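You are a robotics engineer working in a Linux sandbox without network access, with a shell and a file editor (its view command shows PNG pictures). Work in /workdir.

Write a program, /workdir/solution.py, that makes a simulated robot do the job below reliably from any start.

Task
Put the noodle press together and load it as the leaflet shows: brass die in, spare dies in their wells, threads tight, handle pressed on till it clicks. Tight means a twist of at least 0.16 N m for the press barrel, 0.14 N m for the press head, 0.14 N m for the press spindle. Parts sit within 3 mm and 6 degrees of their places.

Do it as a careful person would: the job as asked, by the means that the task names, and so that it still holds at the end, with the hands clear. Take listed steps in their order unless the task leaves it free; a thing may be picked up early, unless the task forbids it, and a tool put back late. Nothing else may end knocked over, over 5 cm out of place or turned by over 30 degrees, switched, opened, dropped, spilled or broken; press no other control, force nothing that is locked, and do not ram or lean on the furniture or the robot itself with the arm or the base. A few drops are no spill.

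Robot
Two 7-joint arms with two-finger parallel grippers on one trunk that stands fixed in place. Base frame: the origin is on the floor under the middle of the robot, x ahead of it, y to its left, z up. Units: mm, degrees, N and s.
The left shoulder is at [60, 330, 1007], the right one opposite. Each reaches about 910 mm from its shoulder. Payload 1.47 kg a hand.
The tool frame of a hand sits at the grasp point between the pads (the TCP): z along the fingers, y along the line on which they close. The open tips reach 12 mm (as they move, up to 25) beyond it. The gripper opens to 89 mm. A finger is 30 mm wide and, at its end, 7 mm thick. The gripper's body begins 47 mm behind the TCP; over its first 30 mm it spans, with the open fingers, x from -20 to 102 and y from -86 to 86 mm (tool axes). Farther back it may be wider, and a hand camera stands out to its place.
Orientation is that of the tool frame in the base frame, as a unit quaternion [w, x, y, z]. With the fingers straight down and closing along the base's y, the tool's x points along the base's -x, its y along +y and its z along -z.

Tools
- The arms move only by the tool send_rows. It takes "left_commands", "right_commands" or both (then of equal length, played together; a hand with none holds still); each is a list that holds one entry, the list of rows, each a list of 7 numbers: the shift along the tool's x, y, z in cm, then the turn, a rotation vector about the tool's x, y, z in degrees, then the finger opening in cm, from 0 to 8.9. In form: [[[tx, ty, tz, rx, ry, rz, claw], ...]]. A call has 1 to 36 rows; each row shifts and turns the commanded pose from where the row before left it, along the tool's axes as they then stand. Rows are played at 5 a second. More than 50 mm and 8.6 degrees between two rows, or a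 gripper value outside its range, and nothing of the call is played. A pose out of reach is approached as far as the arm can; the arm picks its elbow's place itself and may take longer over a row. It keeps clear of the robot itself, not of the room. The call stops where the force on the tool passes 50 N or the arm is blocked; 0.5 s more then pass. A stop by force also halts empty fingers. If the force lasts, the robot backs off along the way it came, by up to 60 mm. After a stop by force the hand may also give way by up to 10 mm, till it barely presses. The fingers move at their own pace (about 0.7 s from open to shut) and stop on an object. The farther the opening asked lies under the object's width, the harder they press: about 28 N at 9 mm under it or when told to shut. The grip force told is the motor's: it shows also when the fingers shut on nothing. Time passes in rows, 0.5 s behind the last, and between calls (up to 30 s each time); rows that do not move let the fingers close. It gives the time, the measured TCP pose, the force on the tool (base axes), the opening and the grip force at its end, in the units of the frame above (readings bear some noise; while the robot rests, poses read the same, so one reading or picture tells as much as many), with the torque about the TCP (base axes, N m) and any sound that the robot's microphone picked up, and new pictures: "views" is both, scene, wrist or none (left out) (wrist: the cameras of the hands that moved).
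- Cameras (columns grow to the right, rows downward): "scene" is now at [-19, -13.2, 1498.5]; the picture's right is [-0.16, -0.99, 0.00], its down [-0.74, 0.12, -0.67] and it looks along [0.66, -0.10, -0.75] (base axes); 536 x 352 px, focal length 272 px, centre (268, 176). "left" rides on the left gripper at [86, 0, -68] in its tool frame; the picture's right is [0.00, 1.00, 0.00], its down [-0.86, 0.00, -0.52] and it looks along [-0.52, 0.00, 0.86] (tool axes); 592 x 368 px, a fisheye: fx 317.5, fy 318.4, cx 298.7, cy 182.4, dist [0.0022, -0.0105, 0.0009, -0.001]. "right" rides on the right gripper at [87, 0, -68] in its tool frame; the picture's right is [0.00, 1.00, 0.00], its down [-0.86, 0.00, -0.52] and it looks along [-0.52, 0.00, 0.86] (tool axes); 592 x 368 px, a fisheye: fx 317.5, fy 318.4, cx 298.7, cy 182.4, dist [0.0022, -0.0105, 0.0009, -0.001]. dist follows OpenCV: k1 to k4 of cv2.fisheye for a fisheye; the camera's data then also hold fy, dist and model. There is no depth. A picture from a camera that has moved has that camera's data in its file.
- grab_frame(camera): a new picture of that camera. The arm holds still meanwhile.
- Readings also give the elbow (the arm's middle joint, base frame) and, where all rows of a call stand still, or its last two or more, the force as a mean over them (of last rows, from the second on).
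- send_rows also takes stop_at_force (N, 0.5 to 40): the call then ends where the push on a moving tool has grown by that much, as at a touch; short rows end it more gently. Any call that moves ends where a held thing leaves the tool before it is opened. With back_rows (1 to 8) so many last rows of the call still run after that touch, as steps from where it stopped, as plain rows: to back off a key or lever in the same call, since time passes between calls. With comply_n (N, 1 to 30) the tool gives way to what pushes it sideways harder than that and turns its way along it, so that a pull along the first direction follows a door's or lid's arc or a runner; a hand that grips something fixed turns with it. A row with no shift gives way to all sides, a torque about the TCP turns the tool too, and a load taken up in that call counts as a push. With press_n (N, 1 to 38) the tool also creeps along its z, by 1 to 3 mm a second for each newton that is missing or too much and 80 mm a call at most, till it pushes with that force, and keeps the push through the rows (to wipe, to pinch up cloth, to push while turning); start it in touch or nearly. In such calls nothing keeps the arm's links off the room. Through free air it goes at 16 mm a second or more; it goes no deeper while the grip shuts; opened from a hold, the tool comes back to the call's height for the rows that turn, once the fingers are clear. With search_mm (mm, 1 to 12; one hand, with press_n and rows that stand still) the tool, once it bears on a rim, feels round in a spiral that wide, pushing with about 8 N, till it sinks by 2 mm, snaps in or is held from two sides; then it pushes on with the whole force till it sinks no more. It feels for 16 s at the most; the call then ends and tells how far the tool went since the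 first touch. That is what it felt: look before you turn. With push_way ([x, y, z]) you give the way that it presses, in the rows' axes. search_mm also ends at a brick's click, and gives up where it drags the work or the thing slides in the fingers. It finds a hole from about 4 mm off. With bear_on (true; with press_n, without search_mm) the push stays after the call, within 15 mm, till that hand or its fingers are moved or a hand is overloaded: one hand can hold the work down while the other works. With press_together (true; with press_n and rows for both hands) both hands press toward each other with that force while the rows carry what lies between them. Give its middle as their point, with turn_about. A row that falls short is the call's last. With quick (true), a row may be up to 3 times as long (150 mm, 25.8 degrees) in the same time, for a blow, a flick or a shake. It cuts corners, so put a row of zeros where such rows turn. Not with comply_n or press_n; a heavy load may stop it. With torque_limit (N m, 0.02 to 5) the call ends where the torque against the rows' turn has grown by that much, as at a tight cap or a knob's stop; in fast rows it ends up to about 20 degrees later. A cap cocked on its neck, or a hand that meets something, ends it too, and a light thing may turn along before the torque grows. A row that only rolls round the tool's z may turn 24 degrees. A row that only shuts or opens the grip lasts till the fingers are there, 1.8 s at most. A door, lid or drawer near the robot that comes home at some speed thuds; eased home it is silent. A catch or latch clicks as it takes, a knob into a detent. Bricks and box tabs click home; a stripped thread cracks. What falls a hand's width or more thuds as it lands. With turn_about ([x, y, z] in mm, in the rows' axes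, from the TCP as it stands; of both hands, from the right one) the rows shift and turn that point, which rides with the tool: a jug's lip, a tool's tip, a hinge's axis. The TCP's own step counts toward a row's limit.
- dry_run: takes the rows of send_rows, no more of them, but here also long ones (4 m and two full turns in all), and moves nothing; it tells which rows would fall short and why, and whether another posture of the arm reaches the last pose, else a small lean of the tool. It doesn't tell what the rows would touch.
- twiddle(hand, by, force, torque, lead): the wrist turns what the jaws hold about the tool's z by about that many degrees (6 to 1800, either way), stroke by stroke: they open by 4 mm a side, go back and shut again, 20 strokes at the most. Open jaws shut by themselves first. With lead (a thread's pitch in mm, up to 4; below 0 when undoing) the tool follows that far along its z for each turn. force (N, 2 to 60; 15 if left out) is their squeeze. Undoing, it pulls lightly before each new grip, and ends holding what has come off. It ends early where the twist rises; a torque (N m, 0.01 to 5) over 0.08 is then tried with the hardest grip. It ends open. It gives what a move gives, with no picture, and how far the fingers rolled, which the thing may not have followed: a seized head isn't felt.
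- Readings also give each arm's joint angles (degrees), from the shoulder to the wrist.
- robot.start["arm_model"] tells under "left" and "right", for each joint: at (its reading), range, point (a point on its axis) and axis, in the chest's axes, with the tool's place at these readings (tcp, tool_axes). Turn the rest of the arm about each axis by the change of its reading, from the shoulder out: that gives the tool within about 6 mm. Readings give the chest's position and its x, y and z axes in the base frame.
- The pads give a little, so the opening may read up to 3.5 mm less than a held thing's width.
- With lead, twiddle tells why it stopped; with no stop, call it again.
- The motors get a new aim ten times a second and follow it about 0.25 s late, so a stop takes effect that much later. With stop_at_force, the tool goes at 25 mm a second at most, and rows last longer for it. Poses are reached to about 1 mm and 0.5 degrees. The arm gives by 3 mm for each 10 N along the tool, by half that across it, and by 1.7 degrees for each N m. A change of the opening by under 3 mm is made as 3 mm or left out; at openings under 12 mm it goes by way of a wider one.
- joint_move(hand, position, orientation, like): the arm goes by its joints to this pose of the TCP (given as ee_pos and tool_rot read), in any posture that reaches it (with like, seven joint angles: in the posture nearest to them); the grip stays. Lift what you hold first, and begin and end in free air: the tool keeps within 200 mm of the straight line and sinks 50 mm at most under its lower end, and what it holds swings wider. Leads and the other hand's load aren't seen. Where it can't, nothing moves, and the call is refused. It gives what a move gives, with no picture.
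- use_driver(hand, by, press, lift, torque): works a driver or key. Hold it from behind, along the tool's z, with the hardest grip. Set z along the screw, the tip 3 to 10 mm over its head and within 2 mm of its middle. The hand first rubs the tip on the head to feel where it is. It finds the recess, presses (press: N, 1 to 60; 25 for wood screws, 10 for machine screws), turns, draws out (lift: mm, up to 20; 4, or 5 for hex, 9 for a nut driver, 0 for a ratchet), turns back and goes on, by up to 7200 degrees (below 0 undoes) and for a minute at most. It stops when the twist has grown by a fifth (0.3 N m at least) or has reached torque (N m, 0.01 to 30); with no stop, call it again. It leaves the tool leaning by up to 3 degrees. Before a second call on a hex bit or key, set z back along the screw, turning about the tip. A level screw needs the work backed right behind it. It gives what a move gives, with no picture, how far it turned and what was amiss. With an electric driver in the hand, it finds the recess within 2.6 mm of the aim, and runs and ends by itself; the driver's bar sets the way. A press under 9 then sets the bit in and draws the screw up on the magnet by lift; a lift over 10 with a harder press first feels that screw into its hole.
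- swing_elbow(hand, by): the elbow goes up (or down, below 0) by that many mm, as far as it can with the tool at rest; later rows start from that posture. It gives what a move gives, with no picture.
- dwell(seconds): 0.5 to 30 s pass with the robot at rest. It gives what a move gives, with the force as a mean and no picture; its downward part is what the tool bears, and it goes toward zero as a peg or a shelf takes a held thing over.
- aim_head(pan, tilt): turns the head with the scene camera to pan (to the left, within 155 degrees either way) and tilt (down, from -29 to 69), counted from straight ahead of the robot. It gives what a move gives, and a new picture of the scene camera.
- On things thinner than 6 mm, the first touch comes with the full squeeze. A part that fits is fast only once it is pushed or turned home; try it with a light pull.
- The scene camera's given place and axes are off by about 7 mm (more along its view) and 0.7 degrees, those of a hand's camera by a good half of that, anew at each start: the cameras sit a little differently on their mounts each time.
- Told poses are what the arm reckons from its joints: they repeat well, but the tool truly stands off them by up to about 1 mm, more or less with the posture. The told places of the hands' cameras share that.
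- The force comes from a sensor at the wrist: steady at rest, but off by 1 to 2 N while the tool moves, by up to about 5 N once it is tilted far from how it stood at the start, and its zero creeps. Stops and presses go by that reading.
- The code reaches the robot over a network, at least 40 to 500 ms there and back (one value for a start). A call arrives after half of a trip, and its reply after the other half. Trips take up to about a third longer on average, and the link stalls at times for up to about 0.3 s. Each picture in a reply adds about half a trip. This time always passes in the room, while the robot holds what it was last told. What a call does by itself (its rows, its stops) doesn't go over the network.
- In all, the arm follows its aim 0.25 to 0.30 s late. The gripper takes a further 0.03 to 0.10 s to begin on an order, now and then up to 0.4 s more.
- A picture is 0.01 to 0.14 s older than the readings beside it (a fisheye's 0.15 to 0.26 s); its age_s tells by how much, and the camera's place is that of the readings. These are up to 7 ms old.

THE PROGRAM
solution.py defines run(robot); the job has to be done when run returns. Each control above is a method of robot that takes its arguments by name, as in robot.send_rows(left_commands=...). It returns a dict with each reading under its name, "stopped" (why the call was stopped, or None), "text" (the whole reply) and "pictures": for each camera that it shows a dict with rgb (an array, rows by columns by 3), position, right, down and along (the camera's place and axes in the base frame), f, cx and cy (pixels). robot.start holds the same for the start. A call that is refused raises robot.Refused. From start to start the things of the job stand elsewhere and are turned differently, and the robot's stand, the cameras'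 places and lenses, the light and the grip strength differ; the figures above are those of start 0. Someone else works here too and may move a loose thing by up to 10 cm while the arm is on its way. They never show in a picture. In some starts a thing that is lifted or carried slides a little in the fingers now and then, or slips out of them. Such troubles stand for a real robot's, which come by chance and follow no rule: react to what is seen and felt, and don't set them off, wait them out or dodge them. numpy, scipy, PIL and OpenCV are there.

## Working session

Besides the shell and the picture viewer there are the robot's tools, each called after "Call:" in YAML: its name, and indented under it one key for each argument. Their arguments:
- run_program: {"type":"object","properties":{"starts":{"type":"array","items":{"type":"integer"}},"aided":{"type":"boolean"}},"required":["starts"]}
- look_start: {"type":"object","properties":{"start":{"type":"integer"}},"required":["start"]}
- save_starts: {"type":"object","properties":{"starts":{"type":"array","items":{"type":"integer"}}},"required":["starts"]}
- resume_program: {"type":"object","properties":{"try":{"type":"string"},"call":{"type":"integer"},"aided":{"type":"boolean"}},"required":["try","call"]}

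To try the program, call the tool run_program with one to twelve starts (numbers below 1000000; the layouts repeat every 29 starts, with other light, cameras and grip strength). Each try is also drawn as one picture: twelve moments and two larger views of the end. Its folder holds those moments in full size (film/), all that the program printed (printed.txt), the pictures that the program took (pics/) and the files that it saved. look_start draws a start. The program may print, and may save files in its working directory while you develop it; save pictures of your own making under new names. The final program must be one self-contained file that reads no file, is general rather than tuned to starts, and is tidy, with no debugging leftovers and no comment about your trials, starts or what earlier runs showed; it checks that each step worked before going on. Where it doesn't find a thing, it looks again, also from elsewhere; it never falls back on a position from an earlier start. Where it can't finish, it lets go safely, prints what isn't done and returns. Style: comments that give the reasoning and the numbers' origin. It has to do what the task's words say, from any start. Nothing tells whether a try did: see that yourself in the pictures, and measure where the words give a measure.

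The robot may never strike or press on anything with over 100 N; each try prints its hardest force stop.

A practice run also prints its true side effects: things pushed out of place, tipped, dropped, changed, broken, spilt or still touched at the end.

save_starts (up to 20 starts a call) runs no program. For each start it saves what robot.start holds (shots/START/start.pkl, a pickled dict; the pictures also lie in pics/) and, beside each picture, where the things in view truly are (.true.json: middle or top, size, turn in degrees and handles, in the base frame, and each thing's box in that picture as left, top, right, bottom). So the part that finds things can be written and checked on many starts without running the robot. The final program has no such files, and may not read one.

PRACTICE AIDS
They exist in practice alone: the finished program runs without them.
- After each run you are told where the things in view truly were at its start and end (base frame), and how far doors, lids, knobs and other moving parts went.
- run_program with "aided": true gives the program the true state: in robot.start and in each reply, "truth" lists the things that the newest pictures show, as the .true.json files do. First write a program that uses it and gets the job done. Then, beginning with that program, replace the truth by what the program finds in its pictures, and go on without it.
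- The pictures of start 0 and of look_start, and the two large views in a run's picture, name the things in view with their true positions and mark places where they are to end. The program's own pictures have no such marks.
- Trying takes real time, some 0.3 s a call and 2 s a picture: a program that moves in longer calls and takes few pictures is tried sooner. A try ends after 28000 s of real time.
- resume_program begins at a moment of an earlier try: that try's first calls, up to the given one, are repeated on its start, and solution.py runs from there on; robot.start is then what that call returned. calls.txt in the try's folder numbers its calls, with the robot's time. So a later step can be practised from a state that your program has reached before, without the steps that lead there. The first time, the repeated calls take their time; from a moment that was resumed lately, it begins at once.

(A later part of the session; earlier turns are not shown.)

```bash
cd /workdir && ls && cat build.sh && wc -l new/* && ls runs | tail -20
```

```text
__pycache__
build.sh
dev
new
new_v1
new_v2
new_v3
new_v4
pics
runs
shots
solution.py
src
src_old1
src_old2
start0
#!/bin/bash
# usage: build.sh dev|final [extra files]
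cd /workdir
mode=$1; shift
cat new/a_head.py new/c_view.py new/d_eyes.py new/b_arm.py new/e_plan.py new/f_job.py > solution.py
if [ $mode = dev ]; then cat dev/devlog.py "$@" >> solution.py; fi
python3 -m py_compile solution.py; wc -l solution.py
  374 new/a_head.py
  195 new/b_arm.py
  303 new/c_view.py
  266 new/d_eyes.py
  153 new/e_plan.py
  469 new/f_job.py
 1760 total
054_start37
054_start38
054_start39
054_start40
054_start41
055_start42
055_start43
055_start44
055_start45
055_start46
055_start47
056_start48
056_start49
056_start50
056_start51
056_start52
056_start53
057_start49
058_start50
059_start51
```

```bash
cd /workdir && cat new/a_head.py
```

```text
"""Assemble and load the noodle press in the order of its leaflet.

1 stand, 2 brass die, 3 barrel, 4 dough, 5 piston, 6 head, 7 spindle, 8 handle,
9 spare dies (seen from the label: black in the left well, silver in the right).

Every place is measured by laying a model of the thing over the edges in the hand cameras'
pictures; the cameras are first calibrated on the fingers and the stand.  Units are mm,
degrees, N and N m.  Heights count from the table top.
"""
from itertools import product
from typing import NamedTuple

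import cv2
import numpy as np
from scipy.sparse import coo_matrix
from scipy.sparse.csgraph import dijkstra
from scipy.spatial.transform import Rotation

UP = np.array([0.0, 0.0, 1.0])


class Trouble(Exception):
    """A step did not go as it should; it may be tried again."""


# ---------------------------------------------------------------- geometry

def unit(angle):
    return np.array([np.cos(np.radians(angle)), np.sin(np.radians(angle)), 0.0])


def bearing(v):
    return np.degrees(np.arctan2(v[..., 1], v[..., 0]))


def wrap(angle, period=360):
    return (angle + period / 2) % period - period / 2


def turned(rotvec):
    return Rotation.from_rotvec(rotvec, degrees=True).as_matrix()


def rotvec(matrix):
    return Rotation.from_matrix(matrix).as_rotvec(degrees=True)


def lattice(*axes):
    """All combinations of these values, one to a row."""
    return np.stack(np.meshgrid(*axes, indexing="ij"), -1).reshape(-1, len(axes))


def spaced(first, last, step):
    """From `first` (left out) to `last` in even steps of at most `step`."""
    return np.linspace(first, last, int(np.ceil(abs(last - first) / step - 1e-6)) + 1)[1:]


def tool(heading, lean):
    """Tool axes with a level closing line: the camera's side points to `heading`, and the
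    fingertips are swung from straight down toward that side by `lean`."""
    ahead, c, s = unit(heading), np.cos(np.radians(lean)), np.sin(np.radians(lean))
    return np.column_stack([c * ahead + s * UP, unit(heading - 90), s * ahead - c * UP])


def tip(gap):
    """How far the fingertips reach beyond the TCP; they swing on parallel links."""
    return np.interp(gap, [0, 22, 36, 46, 56, 70, 89], [24.7, 25, 24.5, 23.6, 22, 18.7, 12.3])


class Pose(NamedTuple):
    """Where a tool is."""
    p: np.ndarray
    heading: float
    lean: float

    @property
    def axes(self):
        return tool(self.heading, self.lean)

    def moved(self, shift):
        return self._replace(p=self.p + shift)

    def toward(self, other, share):
        return Pose(*(a + (b - a) * share for a, b in zip(self, other)))


class Spot(NamedTuple):
    """Where a thing is: the middle of its foot, and its own axes as columns."""
    foot: np.ndarray
    axes: np.ndarray

    @classmethod
    def at(cls, foot, way=0.0, tilt=0.0):
        """Its x points to `way`, and its top is tipped toward there by `tilt`."""
        return cls(np.asarray(foot, float), turned(way * UP) @ turned((0, tilt, 0)))

    @property
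    def way(self):
        return bearing(self.axes[:, 1]) - 90

    @property
    def tilt(self):
        return np.degrees(np.arccos(np.clip(self.axes[2, 2], -1, 1)))

    def place(self, points):
        return self.foot + np.asarray(points) @ self.axes.T

    def local(self, points):
        return (points - self.foot) @ self.axes

    def moved(self, shift):
        return self._replace(foot=self.foot + shift)

    def tubes(self, shape):
        tubes = shape.tubes.copy()
        tubes[:, :6] = self.place(tubes[:, :6].reshape(-1, 3)).reshape(-1, 6)
        return tubes


def tube(outer, low, high, inner=0.0, x=0.0, y=0.0):
    """An upright tube as a row of: one end, the other end, outer and inner radius."""
    return [x, y, low, x, y, high, outer, inner]


def extent(tubes, way):
    """How far these tubes reach along a direction."""
    axis = tubes[:, 3:6] - tubes[:, :3]
    across = np.linalg.norm(np.cross(axis, way), axis=1) / np.linalg.norm(axis, axis=1)
    return (np.maximum(tubes[:, :3] @ way, tubes[:, 3:6] @ way) + tubes[:, 6] * across).max()


# ---------------------------------------------------------------- the press and its parts

class Part(NamedTuple):
    name: str
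    height: float
    width: float        # between the pads
    band: tuple         # the heights between which it has that width
    low: float          # at the press no finger may reach below this height over its foot
    rim: float          # height of the opening that its foot enters
    rest: float         # height of its foot when the hand has put it in
    home: float         # height of its foot in the finished press
    lies: tuple         # the tilts at which it can lie when it has fallen
    pitch: float = 0    # of its right-hand thread
    tight: float = 0    # twist that the task asks for
    sunk: float = 0     # how deep it lies in something, once it has fallen


# In the leaflet's order.  `low` keeps the fingers off the rim that the part enters, off the
# head's disc and off the spindle's holder.  Dough and piston slide the last way by themselves.
PARTS = {row[0]: Part(*row) for row in [
    ("brass die", 18, 46, (0, 18), 4.5, 60, 56, 52, (90,)),
    ("barrel", 90, 54, (11, 90), 52, 60, 58, 52, (94, 180), 3, 0.16),
    ("dough", 44, 43, (0, 44), 24, 142, 121, 70, (90,)),
    ("piston", 24, 46, (0, 24), 11, 142, 133, 114, (90,)),
    ("head", 32, 34, (14, 32), 15.5, 142, 139, 133, (90, 130, 180), 3, 0.14),
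    ("spindle", 76, 22, (49, 64), 40, 166, 158, 138, (84,), 4, 0.14),
    ("handle", 20, 26, (0, 20), 3, 214, 203, 202, (90,)),
    ("black die", 18, 46, (0, 18), 4, 16.5, 13, 13, (90,)),
    ("silver die", 18, 46, (0, 18), 4, 16.5, 13, 13, (90,)),
]}
# In the stand's own axes: x away from the label's side, y to the left.
WELLS = {"black die": (-11.8, 69.9), "silver die": (-11.8, -69.9)}
PLATE = (61.6, 101.5, 10.8)     # half depth, half length, height
LABEL = (-51.0, 7.0, 38.3)      # middle, half depth, half length
LEAFLET = (210.0, 265.0, 20.0)  # half width, height, and how far its front leans back


class Shape(NamedTuple):
    tubes: np.ndarray
    plate: bool = False

    @property
    def middle(self):
        return self.tubes[:, 5].max() / 2 * UP


# The edges as the cameras see them; chamfers take up to 2 mm off the true sizes.
SHAPES = {name: Shape(np.array(tubes, float), name == "stand") for name, tubes in {
    "stand": [tube(39.3, 45, 51.3, 18.5), tube(26.9, 51.3, 59.5, 24.1),
              *(tube(25.6, 13.6, 14.1, 0, *well) for well in WELLS.values())],
    "holder": [tube(20.5, 0, 3.4), tube(14.3, 3.4, 17, 6)],
    **{f"{kind} die": [tube(23, 1.5, 16.5), tube(21.6, 16.5, 18)] for kind in ("brass", "silver", "black")},
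    "barrel": [tube(32, 0, 10.4, 28), tube(26.3, 10.4, 88.5, 23.8)],
    "dough": [tube(20.8, 0, 42)],
    "piston": [tube(22.6, 0, 22)],
    "head": [tube(30.8, 0, 12.5), tube(15.7, 12.5, 30.6), tube(8.8, 30.6, 31, 6.4)],
    "spindle": [tube(5.5, 0, 49), tube(10.6, 49, 62.9), tube(4.4, 62.9, 74.2)],
    "handle": [tube(13, 1, 19), tube(12, 19, 20),
               *([s * 18.8, 0, 10, s * 54.3, 0, 10, 9.4, 0] for s in (-1, 1))],
}.items()}

# How a thing looks from above: the share of its edges that shows clearly, and its brightness,
# greenness and blueness as logarithms against the table's wood.
LOOKS = {
    "holder": (0.65, -0.73, -0.17, -0.17),
    "brass die": (0.75, -0.47, -0.04, -0.33),
    "silver die": (0.75, 0.28, 0.16, 0.47),
    "black die": (0.86, -0.68, 0.16, 0.46),
    "barrel": (0.63, -0.38, 0.03, 0.10),
    "dough": (0.65, 0.17, 0.11, 0.28),
    "piston": (0.87, -0.28, -0.70, -0.51),
    "head": (0.75, -0.70, 0.64, 0.71),
    "spindle": (0.40, -0.36, 0.07, 0.24),
    "handle": (0.55, -0.41, -0.16, -0.20),
}


def resting(name, under, way, tilt):
    """The spot of a thing that rests with its middle over the point `under`."""
    spot = Spot.at(np.zeros(3), way, tilt)
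    rise = extent(spot.tubes(SHAPES[name]), -UP) + 0.5 if tilt else 0   # 0.5 for the chamfers
    return spot.moved(under - spot.place(SHAPES[name].middle) * (1, 1, 0) + rise * UP)


class Hold(NamedTuple):
    """How a part sits in the hand: it is upright when the tool leans by `lean`, the middle of
    its foot is at `foot` in tool axes, and its x is turned by `skew` from the heading."""
    part: Part
    lean: float
    foot: np.ndarray
    skew: float = 0.0

    @classmethod
    def planned(cls, part, lean, first=0, last=0):
        """The hold in which the pads cover most of the part's band, nearest to its middle, or None.
        The fingertips stay above `low`, and off what the part rests on at its first and its last tilt;
        the part stays off the palm."""
        end, up = tip(part.width), tool(0, lean)[2]
        tubes = Spot(np.zeros(3), tool(0, lean).T).tubes(SHAPES[part.name])
        middles = lattice(np.arange(-30, 30.1, 0.5), [0], end + np.arange(-35, 15, 0.5))
        feet = middles - np.mean(part.band) * up
        x, _, z = (feet[:, None] + np.linspace(*part.band, 15)[:, None] * up).T
        cover = np.sqrt(np.clip(np.min([15 - np.abs(x), end - z, z - end + 35], axis=0), 0, 15)).mean(0)
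        cover *= 1 - np.linalg.norm(middles - (0, 0, end - 17), axis=1) / 1000
        corners = np.array([(-15, 0, end), (15, 0, end)])
        cover *= (corners @ up).min() - feet @ up >= part.low
        for tilt, clear in ((first, 1.5 + part.sunk), (last, 1.5)):
            down = -tool(0, lean - tilt)[2]
            cover *= (corners @ down).max() + clear <= feet @ down + extent(tubes, down)
        cover *= extent(tubes, -UP) - feet[:, 2] < 42
        enough = cover.max() * np.ptp(part.band) > 10       # as 6 mm of it, 3 mm inside the pad
        return cls(part, lean, feet[cover.argmax()]) if enough else None

    def pose(self, foot, heading, tilt=0.0):
        """The tool's pose that has the foot at `foot` and the top tipped toward the heading."""
        return Pose(foot - tool(heading, self.lean - tilt) @ self.foot, heading, self.lean - tilt)

    def spot(self, hand):
        """The part's spot, from the tool's."""
        return Spot(hand.place(self.foot), hand.axes @ tool(0, self.lean).T @ turned(self.skew * UP))

    def measured(self, hand, spot):
        """The hold that has the part at `spot`; the jaws centre it between them."""
        axes = hand.axes.T @ spot.axes
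        lean = self.lean + wrap(np.degrees(np.arctan2(axes[0, 2], -axes[2, 2])) - self.lean)
        skew = bearing(tool(0, lean) @ axes[:, 0]) if self.part.name == "handle" else 0.0
        return Hold(self.part, lean, hand.local(spot.foot) * (1, 0, 1), wrap(skew, 180))

    def balls(self):
        """The part as balls (x, y, z, radius) in tool axes."""
        spot, balls = self.spot(Spot(np.zeros(3), np.eye(3))), []
        for row in spot.tubes(SHAPES[self.part.name]):
            a, b, radius = row[:3], row[3:6], min(row[6], 8)
            ring = np.array([unit(angle)[:2] for angle in range(0, 360, 60)]) @ np.linalg.svd([b - a])[2][1:]
            inset = (b - a) * min(radius / np.linalg.norm(b - a), 0.5)
            balls += [[*(end + (row[6] - radius) * out), radius + 1]
                      for end in (a + inset, b - inset) for out in (ring if row[6] > 11 else ring[:1] * 0)]
        return np.array(balls)


def hand_balls(gap):
    """The hand as balls (x, y, z, radius) in tool axes: fingers, links, body, camera, wrist."""
    half, end = gap / 2, tip(gap)
    side = [(x, half + r, end - back, r) for x in (-11.5, 0, 11.5)
            for back, r in ((3.5, 3.5), (14, 6), (26, 6), (38, 7))]
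    side += [(0, half + 18, end - 55, 15), (0, max(half + 32, 46), -54, 16)]
    side += [(0, 26, z, r) for z, r in ((-76, 30), (-105, 34), (-130, 37))]
    side += [(-45, 10, -92, 14), (-45, 10, -112, 14), (0, 14, -172, 40)]
    middle = [(93, 0, -82, 21), (60, 0, -110, 14), (0, 0, -205, 48), (0, 0, -255, 70)]
    return np.array(side + [(x, -y, z, r) for x, y, z, r in side] + middle, float)


class Bench:
    """What is known of the table: the things on it, and how far the press has grown."""

    def __init__(self):
        self.table = 735.0      # only a first guess; the calibration measures it
        self.stand = None
        self.leaflet = None     # the middle of its lower front edge, with x pointing behind it
        self.loose = {}         # the spots of what lies about
        self.fitted = {}        # the spots of the parts that are in, in the stand's axes

    def point(self, x, y, height=0.0):
        return np.array([x, y, self.table + height])

    def level(self, table):
        shift = (table - self.table) * UP
        self.table, self.stand = table, self.stand.moved(shift)
        self.loose = {name: spot.moved(shift) for name, spot in self.loose.items()}

    def target(self, name, height):
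        return self.stand.place((*WELLS.get(name, (0, 0)), height))

    def fit(self, name, height, way=0.0):
        self.fitted[name] = Spot.at((*WELLS.get(name, (0, 0)), height), way - self.stand.way)
        self.loose.pop(name, None)

    def press(self):
        """The stand with all that is screwed to it."""
        return Shape(np.vstack([SHAPES["stand"].tubes] + [
            spot.tubes(SHAPES[name]) for name, spot in self.fitted.items() if PARTS[name].pitch]), True)

    def tubes(self, *skip):
        """All that is round, but for the things named."""
        tubes = [np.zeros((0, 8))]
        tubes += [spot.tubes(SHAPES[name]) for name, spot in self.loose.items() if name not in skip]
        if self.stand is not None:
            tubes += [self.stand.tubes(Shape(spot.tubes(SHAPES[name])))
                      for name, spot in self.fitted.items() if not PARTS[name].pitch and name not in skip]
            if "stand" not in skip:
                tubes.append(self.stand.tubes(self.press()))
        return np.vstack(tubes)

    def astray(self, name):
        """How far a loose part is from its place."""
        home = self.target(name, PARTS[name].home)
        return np.linalg.norm(self.loose[name].foot - home) if name in self.loose else np.inf

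    def in_holder(self, spot):
        return "holder" in self.loose and np.linalg.norm(spot.foot - self.loose["holder"].foot) < 6 and spot.tilt < 1

    def floor(self, point):
        """The height of what a thing at this point lies on."""
        on_plate = (np.abs(self.stand.local(point))[:2] < PLATE[:2]).all()
        return self.table + on_plate * (PLATE[2] + 1)

    def settled(self, name, spot):
        """The nearest spot at which a part rests flat."""
        middle = spot.place(SHAPES[name].middle)
        tilt = min((0, 180, *PARTS[name].lies), key=lambda tilt: abs(tilt - spot.tilt))
        way = bearing(spot.axes[:, 2]) if tilt % 180 else spot.way
        return resting(name, np.r_[middle[:2], self.floor(middle)], way, tilt)

    def room(self, points, *skip):
        """The distance from each point to the nearest thing on the table, up to 110 mm."""
        room = np.full(len(points), 110.0)
        tubes = self.tubes(*skip)
        if self.stand is not None:
            tubes = np.vstack([tubes, self.stand.tubes(Shape(np.array([tube(40, 0, 45)])))])    # its legs
            beyond = np.abs(self.stand.local(points)) - PLATE - UP
            room = np.minimum(room, np.linalg.norm(np.maximum(beyond, 0), axis=1) + np.minimum(beyond.max(1), 0))
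        middles, halves = (tubes[:, :3] + tubes[:, 3:6]) / 2, (tubes[:, 3:6] - tubes[:, :3]) / 2
        for middle, half, radius in zip(middles, halves, tubes[:, 6]):
            length, offset = np.linalg.norm(half), points - middle
            square = np.einsum("ij,ij->i", offset, offset)
            near = np.flatnonzero(square < (room + length + radius + 2) ** 2)
            along = offset[near] @ half / length
            beside, over = np.sqrt(np.abs(square[near] - along ** 2)) - radius - 0.5, np.abs(along) - length - 1
            gap = np.where(np.minimum(beside, over) > 0, np.hypot(beside, over), np.maximum(beside, over))
            room[near] = np.minimum(room[near], gap)
        if self.leaflet is not None:
            (x, y, z), (half, height, slope) = self.leaflet.local(points).T, LEAFLET
            front = z * np.sin(np.radians(slope)) - x * np.cos(np.radians(slope))
            room = np.minimum(room, np.max([front, np.abs(y) - half - 10, z - height], axis=0))
        return room

    def clearance(self, pose, balls, *skip):
        """The least distance from these balls to the things, for each place in `pose`.  The table
        counts only for the hand's bulk: fingers and load are meant to come down to it."""
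        centres = np.atleast_2d(pose.p)[:, None] + balls[:, :3] @ pose.axes.T
        room = self.room(centres.reshape(-1, 3), *skip).reshape(centres.shape[:2])
        room = np.where(balls[:, 3] > 10, np.minimum(room, centres[..., 2] - self.table), room)
        return (room - balls[:, 3]).min(1)
```

```bash
cd /workdir && cat new/b_arm.py new/e_plan.py
```

```text
# ---------------------------------------------------------------- the arms

class Arm:
    # By the arm model the wrist lies 247 mm behind the TCP and 76 mm off the tool's axis, and is
    # at most 649 mm from the shoulder.  The last 15 mm are slow and soft, so they are not used.
    STRETCH = 634
    ROLL = 155      # the last joint turns 175 degrees either way from the arm's own plane

    def __init__(self, robot, side):
        self.robot, self.side = robot, side
        self.sign = 1 if side == "left" else -1
        start = robot.start
        self.shoulder = (np.array(start["chest position"]) + np.array(start["chest axes"]).T
                         @ start["arm_model"][side]["point"][0])
        self.mount = None       # the camera's shift and turn against its told seat
        self.views = []         # of the last survey
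        self.hold = None
        self.heard = []
        self.take(start)
        self.gap = self.read("finger_gap")
        self.sync()

    def take(self, reply):
        self.reply = reply
        if reply.get("heard"):
            self.heard.append(str(reply["heard"]))

    def read(self, key):
        return np.array(self.reply[f"{self.side}_{key}"], float)

    def force(self):
        """The mean over the still rows where the last call had them."""
        return self.read("mean force" if f"{self.side}_mean force" in self.reply else "contact_force")

    def twist(self, point):
        """Torque on the tool about the upright line through this point."""
        return self.read("torque")[2] + np.cross((self.read("ee_pos") - point) / 1000, self.force())[2]

    def hand(self):
        w, x, y, z = self.read("tool_rot")
        return Spot(self.read("ee_pos"), Rotation.from_quat([x, y, z, w]).as_matrix())

    def sync(self):
        """Count further rows from the measured pose, which cancels the arm's sag."""
        self.aim = self.hand()

    def radial(self, point):
        return bearing(point - self.shoulder)

    def posed(self, hand):
        heading = self.radial(hand.foot) + wrap(bearing(hand.axes[:, 1]) + 90 - self.radial(hand.foot))
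        return Pose(hand.foot, heading, np.degrees(np.arctan2(hand.axes[2, 0], -hand.axes[2, 2])))

    def now(self):
        return self.posed(self.hand())

    def aimed(self):
        return self.posed(self.aim)

    def holds(self):
        """Free jaws read up to 0.2 N.  Their pads give by up to 3.5 mm."""
        return self.read("finger_force") > 0.4 and abs(self.read("finger_gap") + 2 - self.hold.part.width) < 5.5

    def check_hold(self):
        if self.hold is not None and not self.holds():
            self.take(self.robot.dwell(seconds=0.5))    # on soft dough the force flickers
            if not self.holds():
                name, self.hold = self.hold.part.name, None
                raise Trouble(f"the {name} is not in the {self.side} hand")

    def wound(self):
        """Whether the elbow has wandered, so that a joint may come to its end."""
        return np.abs(self.read("joint angles")[[0, 2]]).max() > 60

    def reaches(self, pose):
        """For each place in `pose`."""
        z = pose.axes[:, 2]
        wrist = pose.p - 247 * z - self.shoulder
        stretch = np.hypot(wrist @ z, np.linalg.norm(np.cross(wrist, z), axis=-1) - 76)
        return (stretch <= self.STRETCH) & (np.abs(pose.heading - self.radial(pose.p)) <= self.ROLL)

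    def play(self, poses, gap=None, rest=0, **options):
        """One row for each pose, then `rest` still rows.  Returns why it stopped, or None."""
        self.gap = self.gap if gap is None else gap
        rows, (p, axes) = [], self.aim
        for pose in poses:
            # The robot rounds shifts to 0.1 mm; rounding here keeps that from adding up.
            shift = np.round(axes.T @ (pose.p - p), 1)
            turn = np.round(rotvec(axes.T @ pose.axes), 2)
            rows.append([*(shift / 10).tolist(), *turn.tolist(), float(self.gap) / 10])
            p, axes = p + axes @ shift, axes @ turned(turn)
        rows += [[0.0] * 6 + [float(self.gap) / 10]] * rest
        self.aim = Spot(p, axes)
        for first in range(0, len(rows), 36):
            commands = {f"{self.side}_commands": [rows[first:first + 36]]}
            self.take(self.robot.send_rows(**commands, **options))
            if self.reply["stopped"]:
                self.sync()
                break
        stopped = self.reply["stopped"]
        if gap is None:
            self.check_hold()
        return stopped

    def move(self, *ways, step=45, rest=1, **options):
        """Through these poses, in rows of at most `step` mm and 8 degrees."""
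        ways, poses = [self.aimed(), *ways], []
        for a, b in zip(ways, ways[1:]):
            rows = max(np.linalg.norm(b.p - a.p) / step, np.hypot(b.heading - a.heading, b.lean - a.lean) / 8)
            poses += [a.toward(b, share) for share in spaced(0, 1, 1 / max(rows, 1))]
        return self.play(poses, rest=rest, **options)

    def go(self, *ways, **options):
        """A move through free air, which has to arrive."""
        stopped = self.move(*ways, rest=2, **options)
        off = np.linalg.norm(self.hand().foot - ways[-1].p)
        self.sync()
        if stopped or off > 6:
            raise Trouble(f"the {self.side} hand did not arrive ({stopped or f'{off:.0f} mm off'})")

    def settle(self, pose):
        """Take out what the last move left, down to the joints' dead band."""
        for _ in range(2):
            self.sync()
            if np.linalg.norm(self.aim.foot - pose.p) > 0.5:
                self.move(pose)

    def grip(self, gap, hold=None):
        """Set the jaws; `hold` is what they then have to have between them."""
        if self.play([], gap=gap, rest=3):      # a soft part can end the call before the jaws are there
            self.play([], gap=gap, rest=3)
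        self.hold = hold
        self.check_hold()
        self.sync()

    def unwind(self, pose):
        """Go by the joints, into the posture with the elbow up and the last joint mid-range."""
        x, y, z, w = Rotation.from_matrix(pose.axes).as_quat().tolist()
        radial = float(self.radial(pose.p))
        like = [-self.sign * radial, 35, 0, 90, 0, 55, self.sign * (pose.heading - radial)]
        self.take(self.robot.joint_move(hand=self.side, position=pose.p.tolist(),
                                        orientation=[w, x, y, z], like=[float(a) for a in like]))
        self.sync()

    def look(self):
        picture = self.robot.grab_frame(camera=self.side)["pictures"][self.side]
        mount = np.zeros(6) if self.mount is None else self.mount
        return View(picture, self.hand().foot, float(self.read("finger_gap")), mount)


def route(bench, arm, goal, gap):
    """The cheapest way to `goal`, on a grid that is strung along the straight way.  Every step
    costs its length times a toll.  The toll keeps 20 to 30 mm from things; it keeps an empty hand
    above the tallest loose part, and a load low and back from the table's edge, in case it falls."""
    start, hold = arm.now(), arm.hold
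    balls = np.vstack([hand_balls(hold.part.width), hold.balls()]) if hold else hand_balls(max(arm.gap, gap))
    ahead, (levels, rest) = (goal.p - start.p) * (1, 1, 0), divmod(goal.p[2] - start.p[2], 14)
    turn = np.hypot(goal.heading - start.heading, goal.lean - start.lean)
    line = [start.toward(goal._replace(p=start.p + ahead + rest * UP), share) for share in
            np.linspace(0, 1, int(max(np.linalg.norm(ahead) / (20 if hold else 30), turn / 7, 2)) + 2)]
    side = unit(bearing(ahead) + 90 if np.linalg.norm(ahead) > 60 else arm.radial(start.p))
    offsets = lattice(np.arange(-6, 7), np.arange(-30, 31)) @ np.array([23 * side, 14 * UP])
    first, last = len(offsets) // 2, len(offsets) // 2 + int(levels)
    toll, room = np.full((2, len(line), len(offsets)), np.inf)
    for i, pose in enumerate(line):
        pose = pose.moved(offsets)
        height = pose.p[:, 2] + (balls[:, :3] @ pose.axes[2] - balls[:, 3]).min() - bench.table
        usable = arm.reaches(pose) & (height > 8) & (height < 310)
        usable[first] |= i == 0
        usable[last] |= i == len(line) - 1
        pose, height = pose._replace(p=pose.p[usable]), height[usable]
        room[i, usable] = free = bench.clearance(pose, balls)
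        toll[i, usable] = 1 + 300 * (free < 3) + (
            (np.maximum(22 - free, 0) / 3) ** 2 + height / 15
            + np.maximum(min(start.p[0], goal.p[0]) - pose.p[:, 0], 0) / 10 if hold else
            (np.maximum(30 - free, 0) / 6) ** 2 + np.maximum(110 - height, 0) / 25)

    shape, toll, room = (len(line), 13, 61), toll.ravel(), room.ravel()
    points = (np.array([pose.p for pose in line])[:, None] + offsets).reshape(-1, 3)
    nodes = np.flatnonzero(np.isfinite(toll))
    reached = np.array(np.unravel_index(nodes, shape)).T[:, None] + lattice((0, 1), (-1, 0, 1), (-1, 0, 1))
    inside = ((reached >= 0) & (reached < shape)).all(2)
    a, b = nodes[np.nonzero(inside)[0]], np.ravel_multi_index(reached[inside].T, shape)
    cost = (np.linalg.norm(points[a] - points[b], axis=1) + 3) * (toll[a] + toll[b])
    _, before = dijkstra(coo_matrix((cost, (a, b)), (len(toll),) * 2), indices=first, return_predecessors=True)
    path = [len(toll) - len(offsets) + last]
    while before[path[0]] >= 0:
        path.insert(0, before[path[0]])
    if path[0] != first or room[path].min() < min(3, room[first] - 2, room[path[-1]] - 2):
        raise Trouble(f"no free way for the {arm.side} hand")
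    ways = np.array([[*points[node], *line[node // len(offsets)][1:]] for node in path])
    ways[1:-1] = (ways[:-2] + 2 * ways[1:-1] + ways[2:]) / 4    # round off the grid's corners
    return [Pose(way[:3], *way[3:]) for way in ways[1:]]


# ---------------------------------------------------------------- choosing a grip

class Plan(NamedTuple):
    arm: Arm
    hold: Hold
    put: Pose           # where the hand sets the part in, or down
    sweep: float = 0    # how far it turns there, clockwise
    take: float = 0     # its heading at the pick, counted from the part's way
    tilt: float = 0     # of the part at the pick, counted toward the heading
    opening: float = 0

    def grasp(self, spot):
        radial = self.arm.radial(spot.foot)
        return self.hold.pose(spot.foot, radial + wrap(spot.way + self.take - radial), self.tilt)

    def rise(self):
        """The lift that takes the fingertips 15 mm over the part."""
        axes = tool(0, self.hold.lean - self.tilt)
        tubes = self.hold.spot(Spot(np.zeros(3), axes)).tubes(SHAPES[self.hold.part.name])
        return (extent(tubes, UP) - tip(self.hold.part.width) * axes[2, 2] + 15 * abs(axes[2, 0]) + 15) * UP


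class Planner:
    """Finds the hand, lean and headings that serve both at the pick and at the put.  Far places
    are only reached with a leaning tool, and a part keeps its lean in the hand.  Each choice is
    (cost, plan); leaning, turning away from straight ahead and tight room all cost."""
    LEANS = [*range(-40, -9, 3), -5, 0, 5, *range(10, 62, 3)]     # beyond these the hand meets the table
    NONE = (np.inf, None)

    def __init__(self, bench, arms):
        self.bench, self.arms = bench, arms

    @staticmethod
    def leaning(lean):
        """Under 10 degrees the fingers hide what the camera is to see."""
        return max(abs(lean), 20 - abs(lean)) ** 2 / 80

    def at_press(self, arm, hold):
        part, bench = hold.part, self.bench
        radial = arm.radial(bench.target(part.name, 0))
        if part.name in WELLS:
            # The wrist has to lean away from the tall press.
            outward = bench.stand.way + 90 * np.sign(WELLS[part.name][1]) + 180 * (hold.lean > 0)
            options = [(abs(off) / 5, radial + wrap(outward + off - radial), 0) for off in range(-50, 51, 10)]
        elif part.pitch:
            options = [((120 - sweep) / 8, radial + sweep / 2, sweep) for sweep in (120, 100, 80)]
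        elif part.name == "handle":
            options = [(0, radial + 55, 110)]   # a square comes round every 90 degrees; the rest tightens
        else:
            options = [(abs(off) / 5, radial + off, 0) for off in (0, 20, -20)]
        # The fingertips are meant to come close to the press; the rest of the hand is not.
        balls = hand_balls(part.width + 12)
        balls = balls[(balls[:, 3] > 10) | (balls[:, 2] < 15) & (part.name in WELLS)]
        feet = np.array([bench.target(part.name, height) for height in (part.rest, part.rim + 20)])
        for cost, first, sweep in sorted(options) if self.LEANS[0] <= hold.lean <= self.LEANS[-1] else []:
            poses = [hold.pose(feet, first - turn) for turn in {0, sweep / 2, sweep}]
            if all(arm.reaches(pose).all() for pose in poses) and all(
                    bench.clearance(pose, balls + (0, 0, 0, 9) * (balls[:, 3:] > 10), part.name).min() > 3
                    for pose in poses):
                return cost + self.leaning(hold.lean), Plan(arm, hold, hold.pose(feet[0], first), sweep)
        return self.NONE

    def ends(self, part, tilt, lean):
        """The tilts, with their costs, at which a part can be let go that the hand has at `tilt` while
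        it leans by `lean`.  Within about half of its tipping angle it falls onto its foot.  If the
        hand cannot turn it that far, it is laid down on its side or as it was."""
        standing = 0.6 * np.degrees(np.arctan2(2 * SHAPES[part.name].tubes[0, 6], part.height))
        ends = [(end, end) for end in np.arange(0, standing, 6) if part.name != "spindle"]
        ends += [(100 + 2 * end, end) for end in sorted({*part.lies, 180}) if end < abs(tilt) + 20]
        ends = [(cost, end * (np.sign(tilt) or 1)) for cost, end in ends]
        return [(cost + self.leaning(lean + tilt - end), end) for cost, end in ends
                if self.LEANS[0] <= lean + tilt - end <= self.LEANS[-1]]

    def on_table(self, arm, hold, tilt, near):
        """Set a part down at this tilt, on a free place.  One that is left lying gets its top toward
        the robot's side, from where the next grip can raise it."""
        part, bench = hold.part, self.bench
        turns = np.arange(-120, 121, 40) if abs(tilt) < 45 else np.array([-120, 120]) - 180 * (tilt < 0)
        places = lattice(np.arange(600, 720, 30), arm.sign * np.arange(60, 520, 30), [bench.table])
        away = np.linalg.norm(places - near, axis=1) / 20 + (places[:, 0] - 600) / 15
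        away += np.maximum(105 - bench.room(places + 10 * UP, part.name), 0)
        balls = np.vstack([hand_balls(part.width + 12), hold.balls()])
        for place, turn in product(places[np.argsort(away)[:6]], sorted(wrap(turns), key=abs)):
            heading = arm.radial(place) + turn
            pose = hold.pose(resting(part.name, place, heading, tilt).foot, heading, tilt)
            both = pose.moved(np.array([0, 60])[:, None] * UP)
            if arm.reaches(both).all() and bench.clearance(both, balls, part.name).min() > 8:
                return 0, Plan(arm, hold, pose)
        return self.NONE

    def taken(self, plan, tilt):
        """The plan, with the best heading and opening for the pick."""
        arm, part = plan.arm, plan.hold.part
        spot = self.bench.loose[part.name]
        if part.name == "handle" and tilt % 180 == 0:
            # Jaws that close askew swing the bar nearly into line, which lets a far one be
            # reached.  To be stood on its end, though, it has to be quite straight.
            skews = range(-40, 41, 10) if abs(wrap(plan.hold.lean - plan.put.lean, 180)) < 45 else [0]
            options = [(abs(skew), side + skew, 46 + 0.9 * abs(skew)) for side in (0, 180) for skew in skews]
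        else:
            takes = [180 * (tilt < 0)] if tilt % 180 else range(0, 360, 10)
            options = [(0, take, part.width + 16) for take in takes]
        near, best = plan.put.heading - plan.sweep / 2 - arm.radial(plan.put.p), self.NONE
        for cost, take, opening in options:
            plan = plan._replace(take=take, tilt=tilt, opening=opening)
            pose = plan.grasp(spot)
            cost += abs(pose.heading - arm.radial(pose.p) - near) / 12
            both = pose.moved(np.array([0 * UP, plan.rise()]))
            if cost < best[0] and arm.reaches(both).all():
                skip = (part.name, "holder") if part.name == "spindle" else (part.name,)
                room = min(self.bench.clearance(both, hand_balls(gap), *skip).min() for gap in (opening, part.width))
                cost += 2 * max(0, 14 - room)
                if room > 2 and cost < best[0]:
                    best = cost, plan
        return best

    def carry(self, part, to_press):
        """How to take a loose part to the press, or to a free place; None if there is no way."""
        spot, best = self.bench.loose[part.name], self.NONE
        tilt = round(spot.tilt)
        for lean, arm, tilt in product(sorted(self.LEANS, key=self.leaning), self.arms, {tilt, -tilt}):
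            # Each hand prefers its own side of the press.
            cost = self.leaning(lean) + max(0, arm.sign * (self.bench.stand.foot[1] - spot.foot[1])) / 10
            for more, end in [(0, tilt)] if to_press else self.ends(part, tilt, lean):
                hold = Hold.planned(part, lean + tilt, tilt, end) if cost + more < best[0] else None
                if hold is None:
                    continue
                put, plan = self.at_press(arm, hold) if to_press else self.on_table(arm, hold, end, spot.foot)
                if cost + more + put < best[0]:
                    take, plan = self.taken(plan, tilt)
                    if cost + more + put + take < best[0]:
                        best = cost + more + put + take, plan
        return best[1]

    def rid(self, arm):
        """How to set down what a hand holds, or None."""
        hold, now = arm.hold, arm.now()
        for _, end in sorted(self.ends(hold.part, hold.lean - now.lean, now.lean)):
            plan = self.on_table(arm, hold, end, now.p)[1]
            if plan is not None:
                return plan.put
        return None

    def in_place(self, part, busy):
        """How to turn a part that is on the press already."""
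        options = [(cost + 12 * (arm is not busy), plan) for arm, lean in product(self.arms, range(10, 50, 3))
                   for cost, plan in [self.at_press(arm, Hold.planned(part, lean))]]
        plan = min(options, key=lambda option: option[0])[1]
        if plan is None:
            raise Trouble(f"no hand can turn the {part.name}")
        return plan
```

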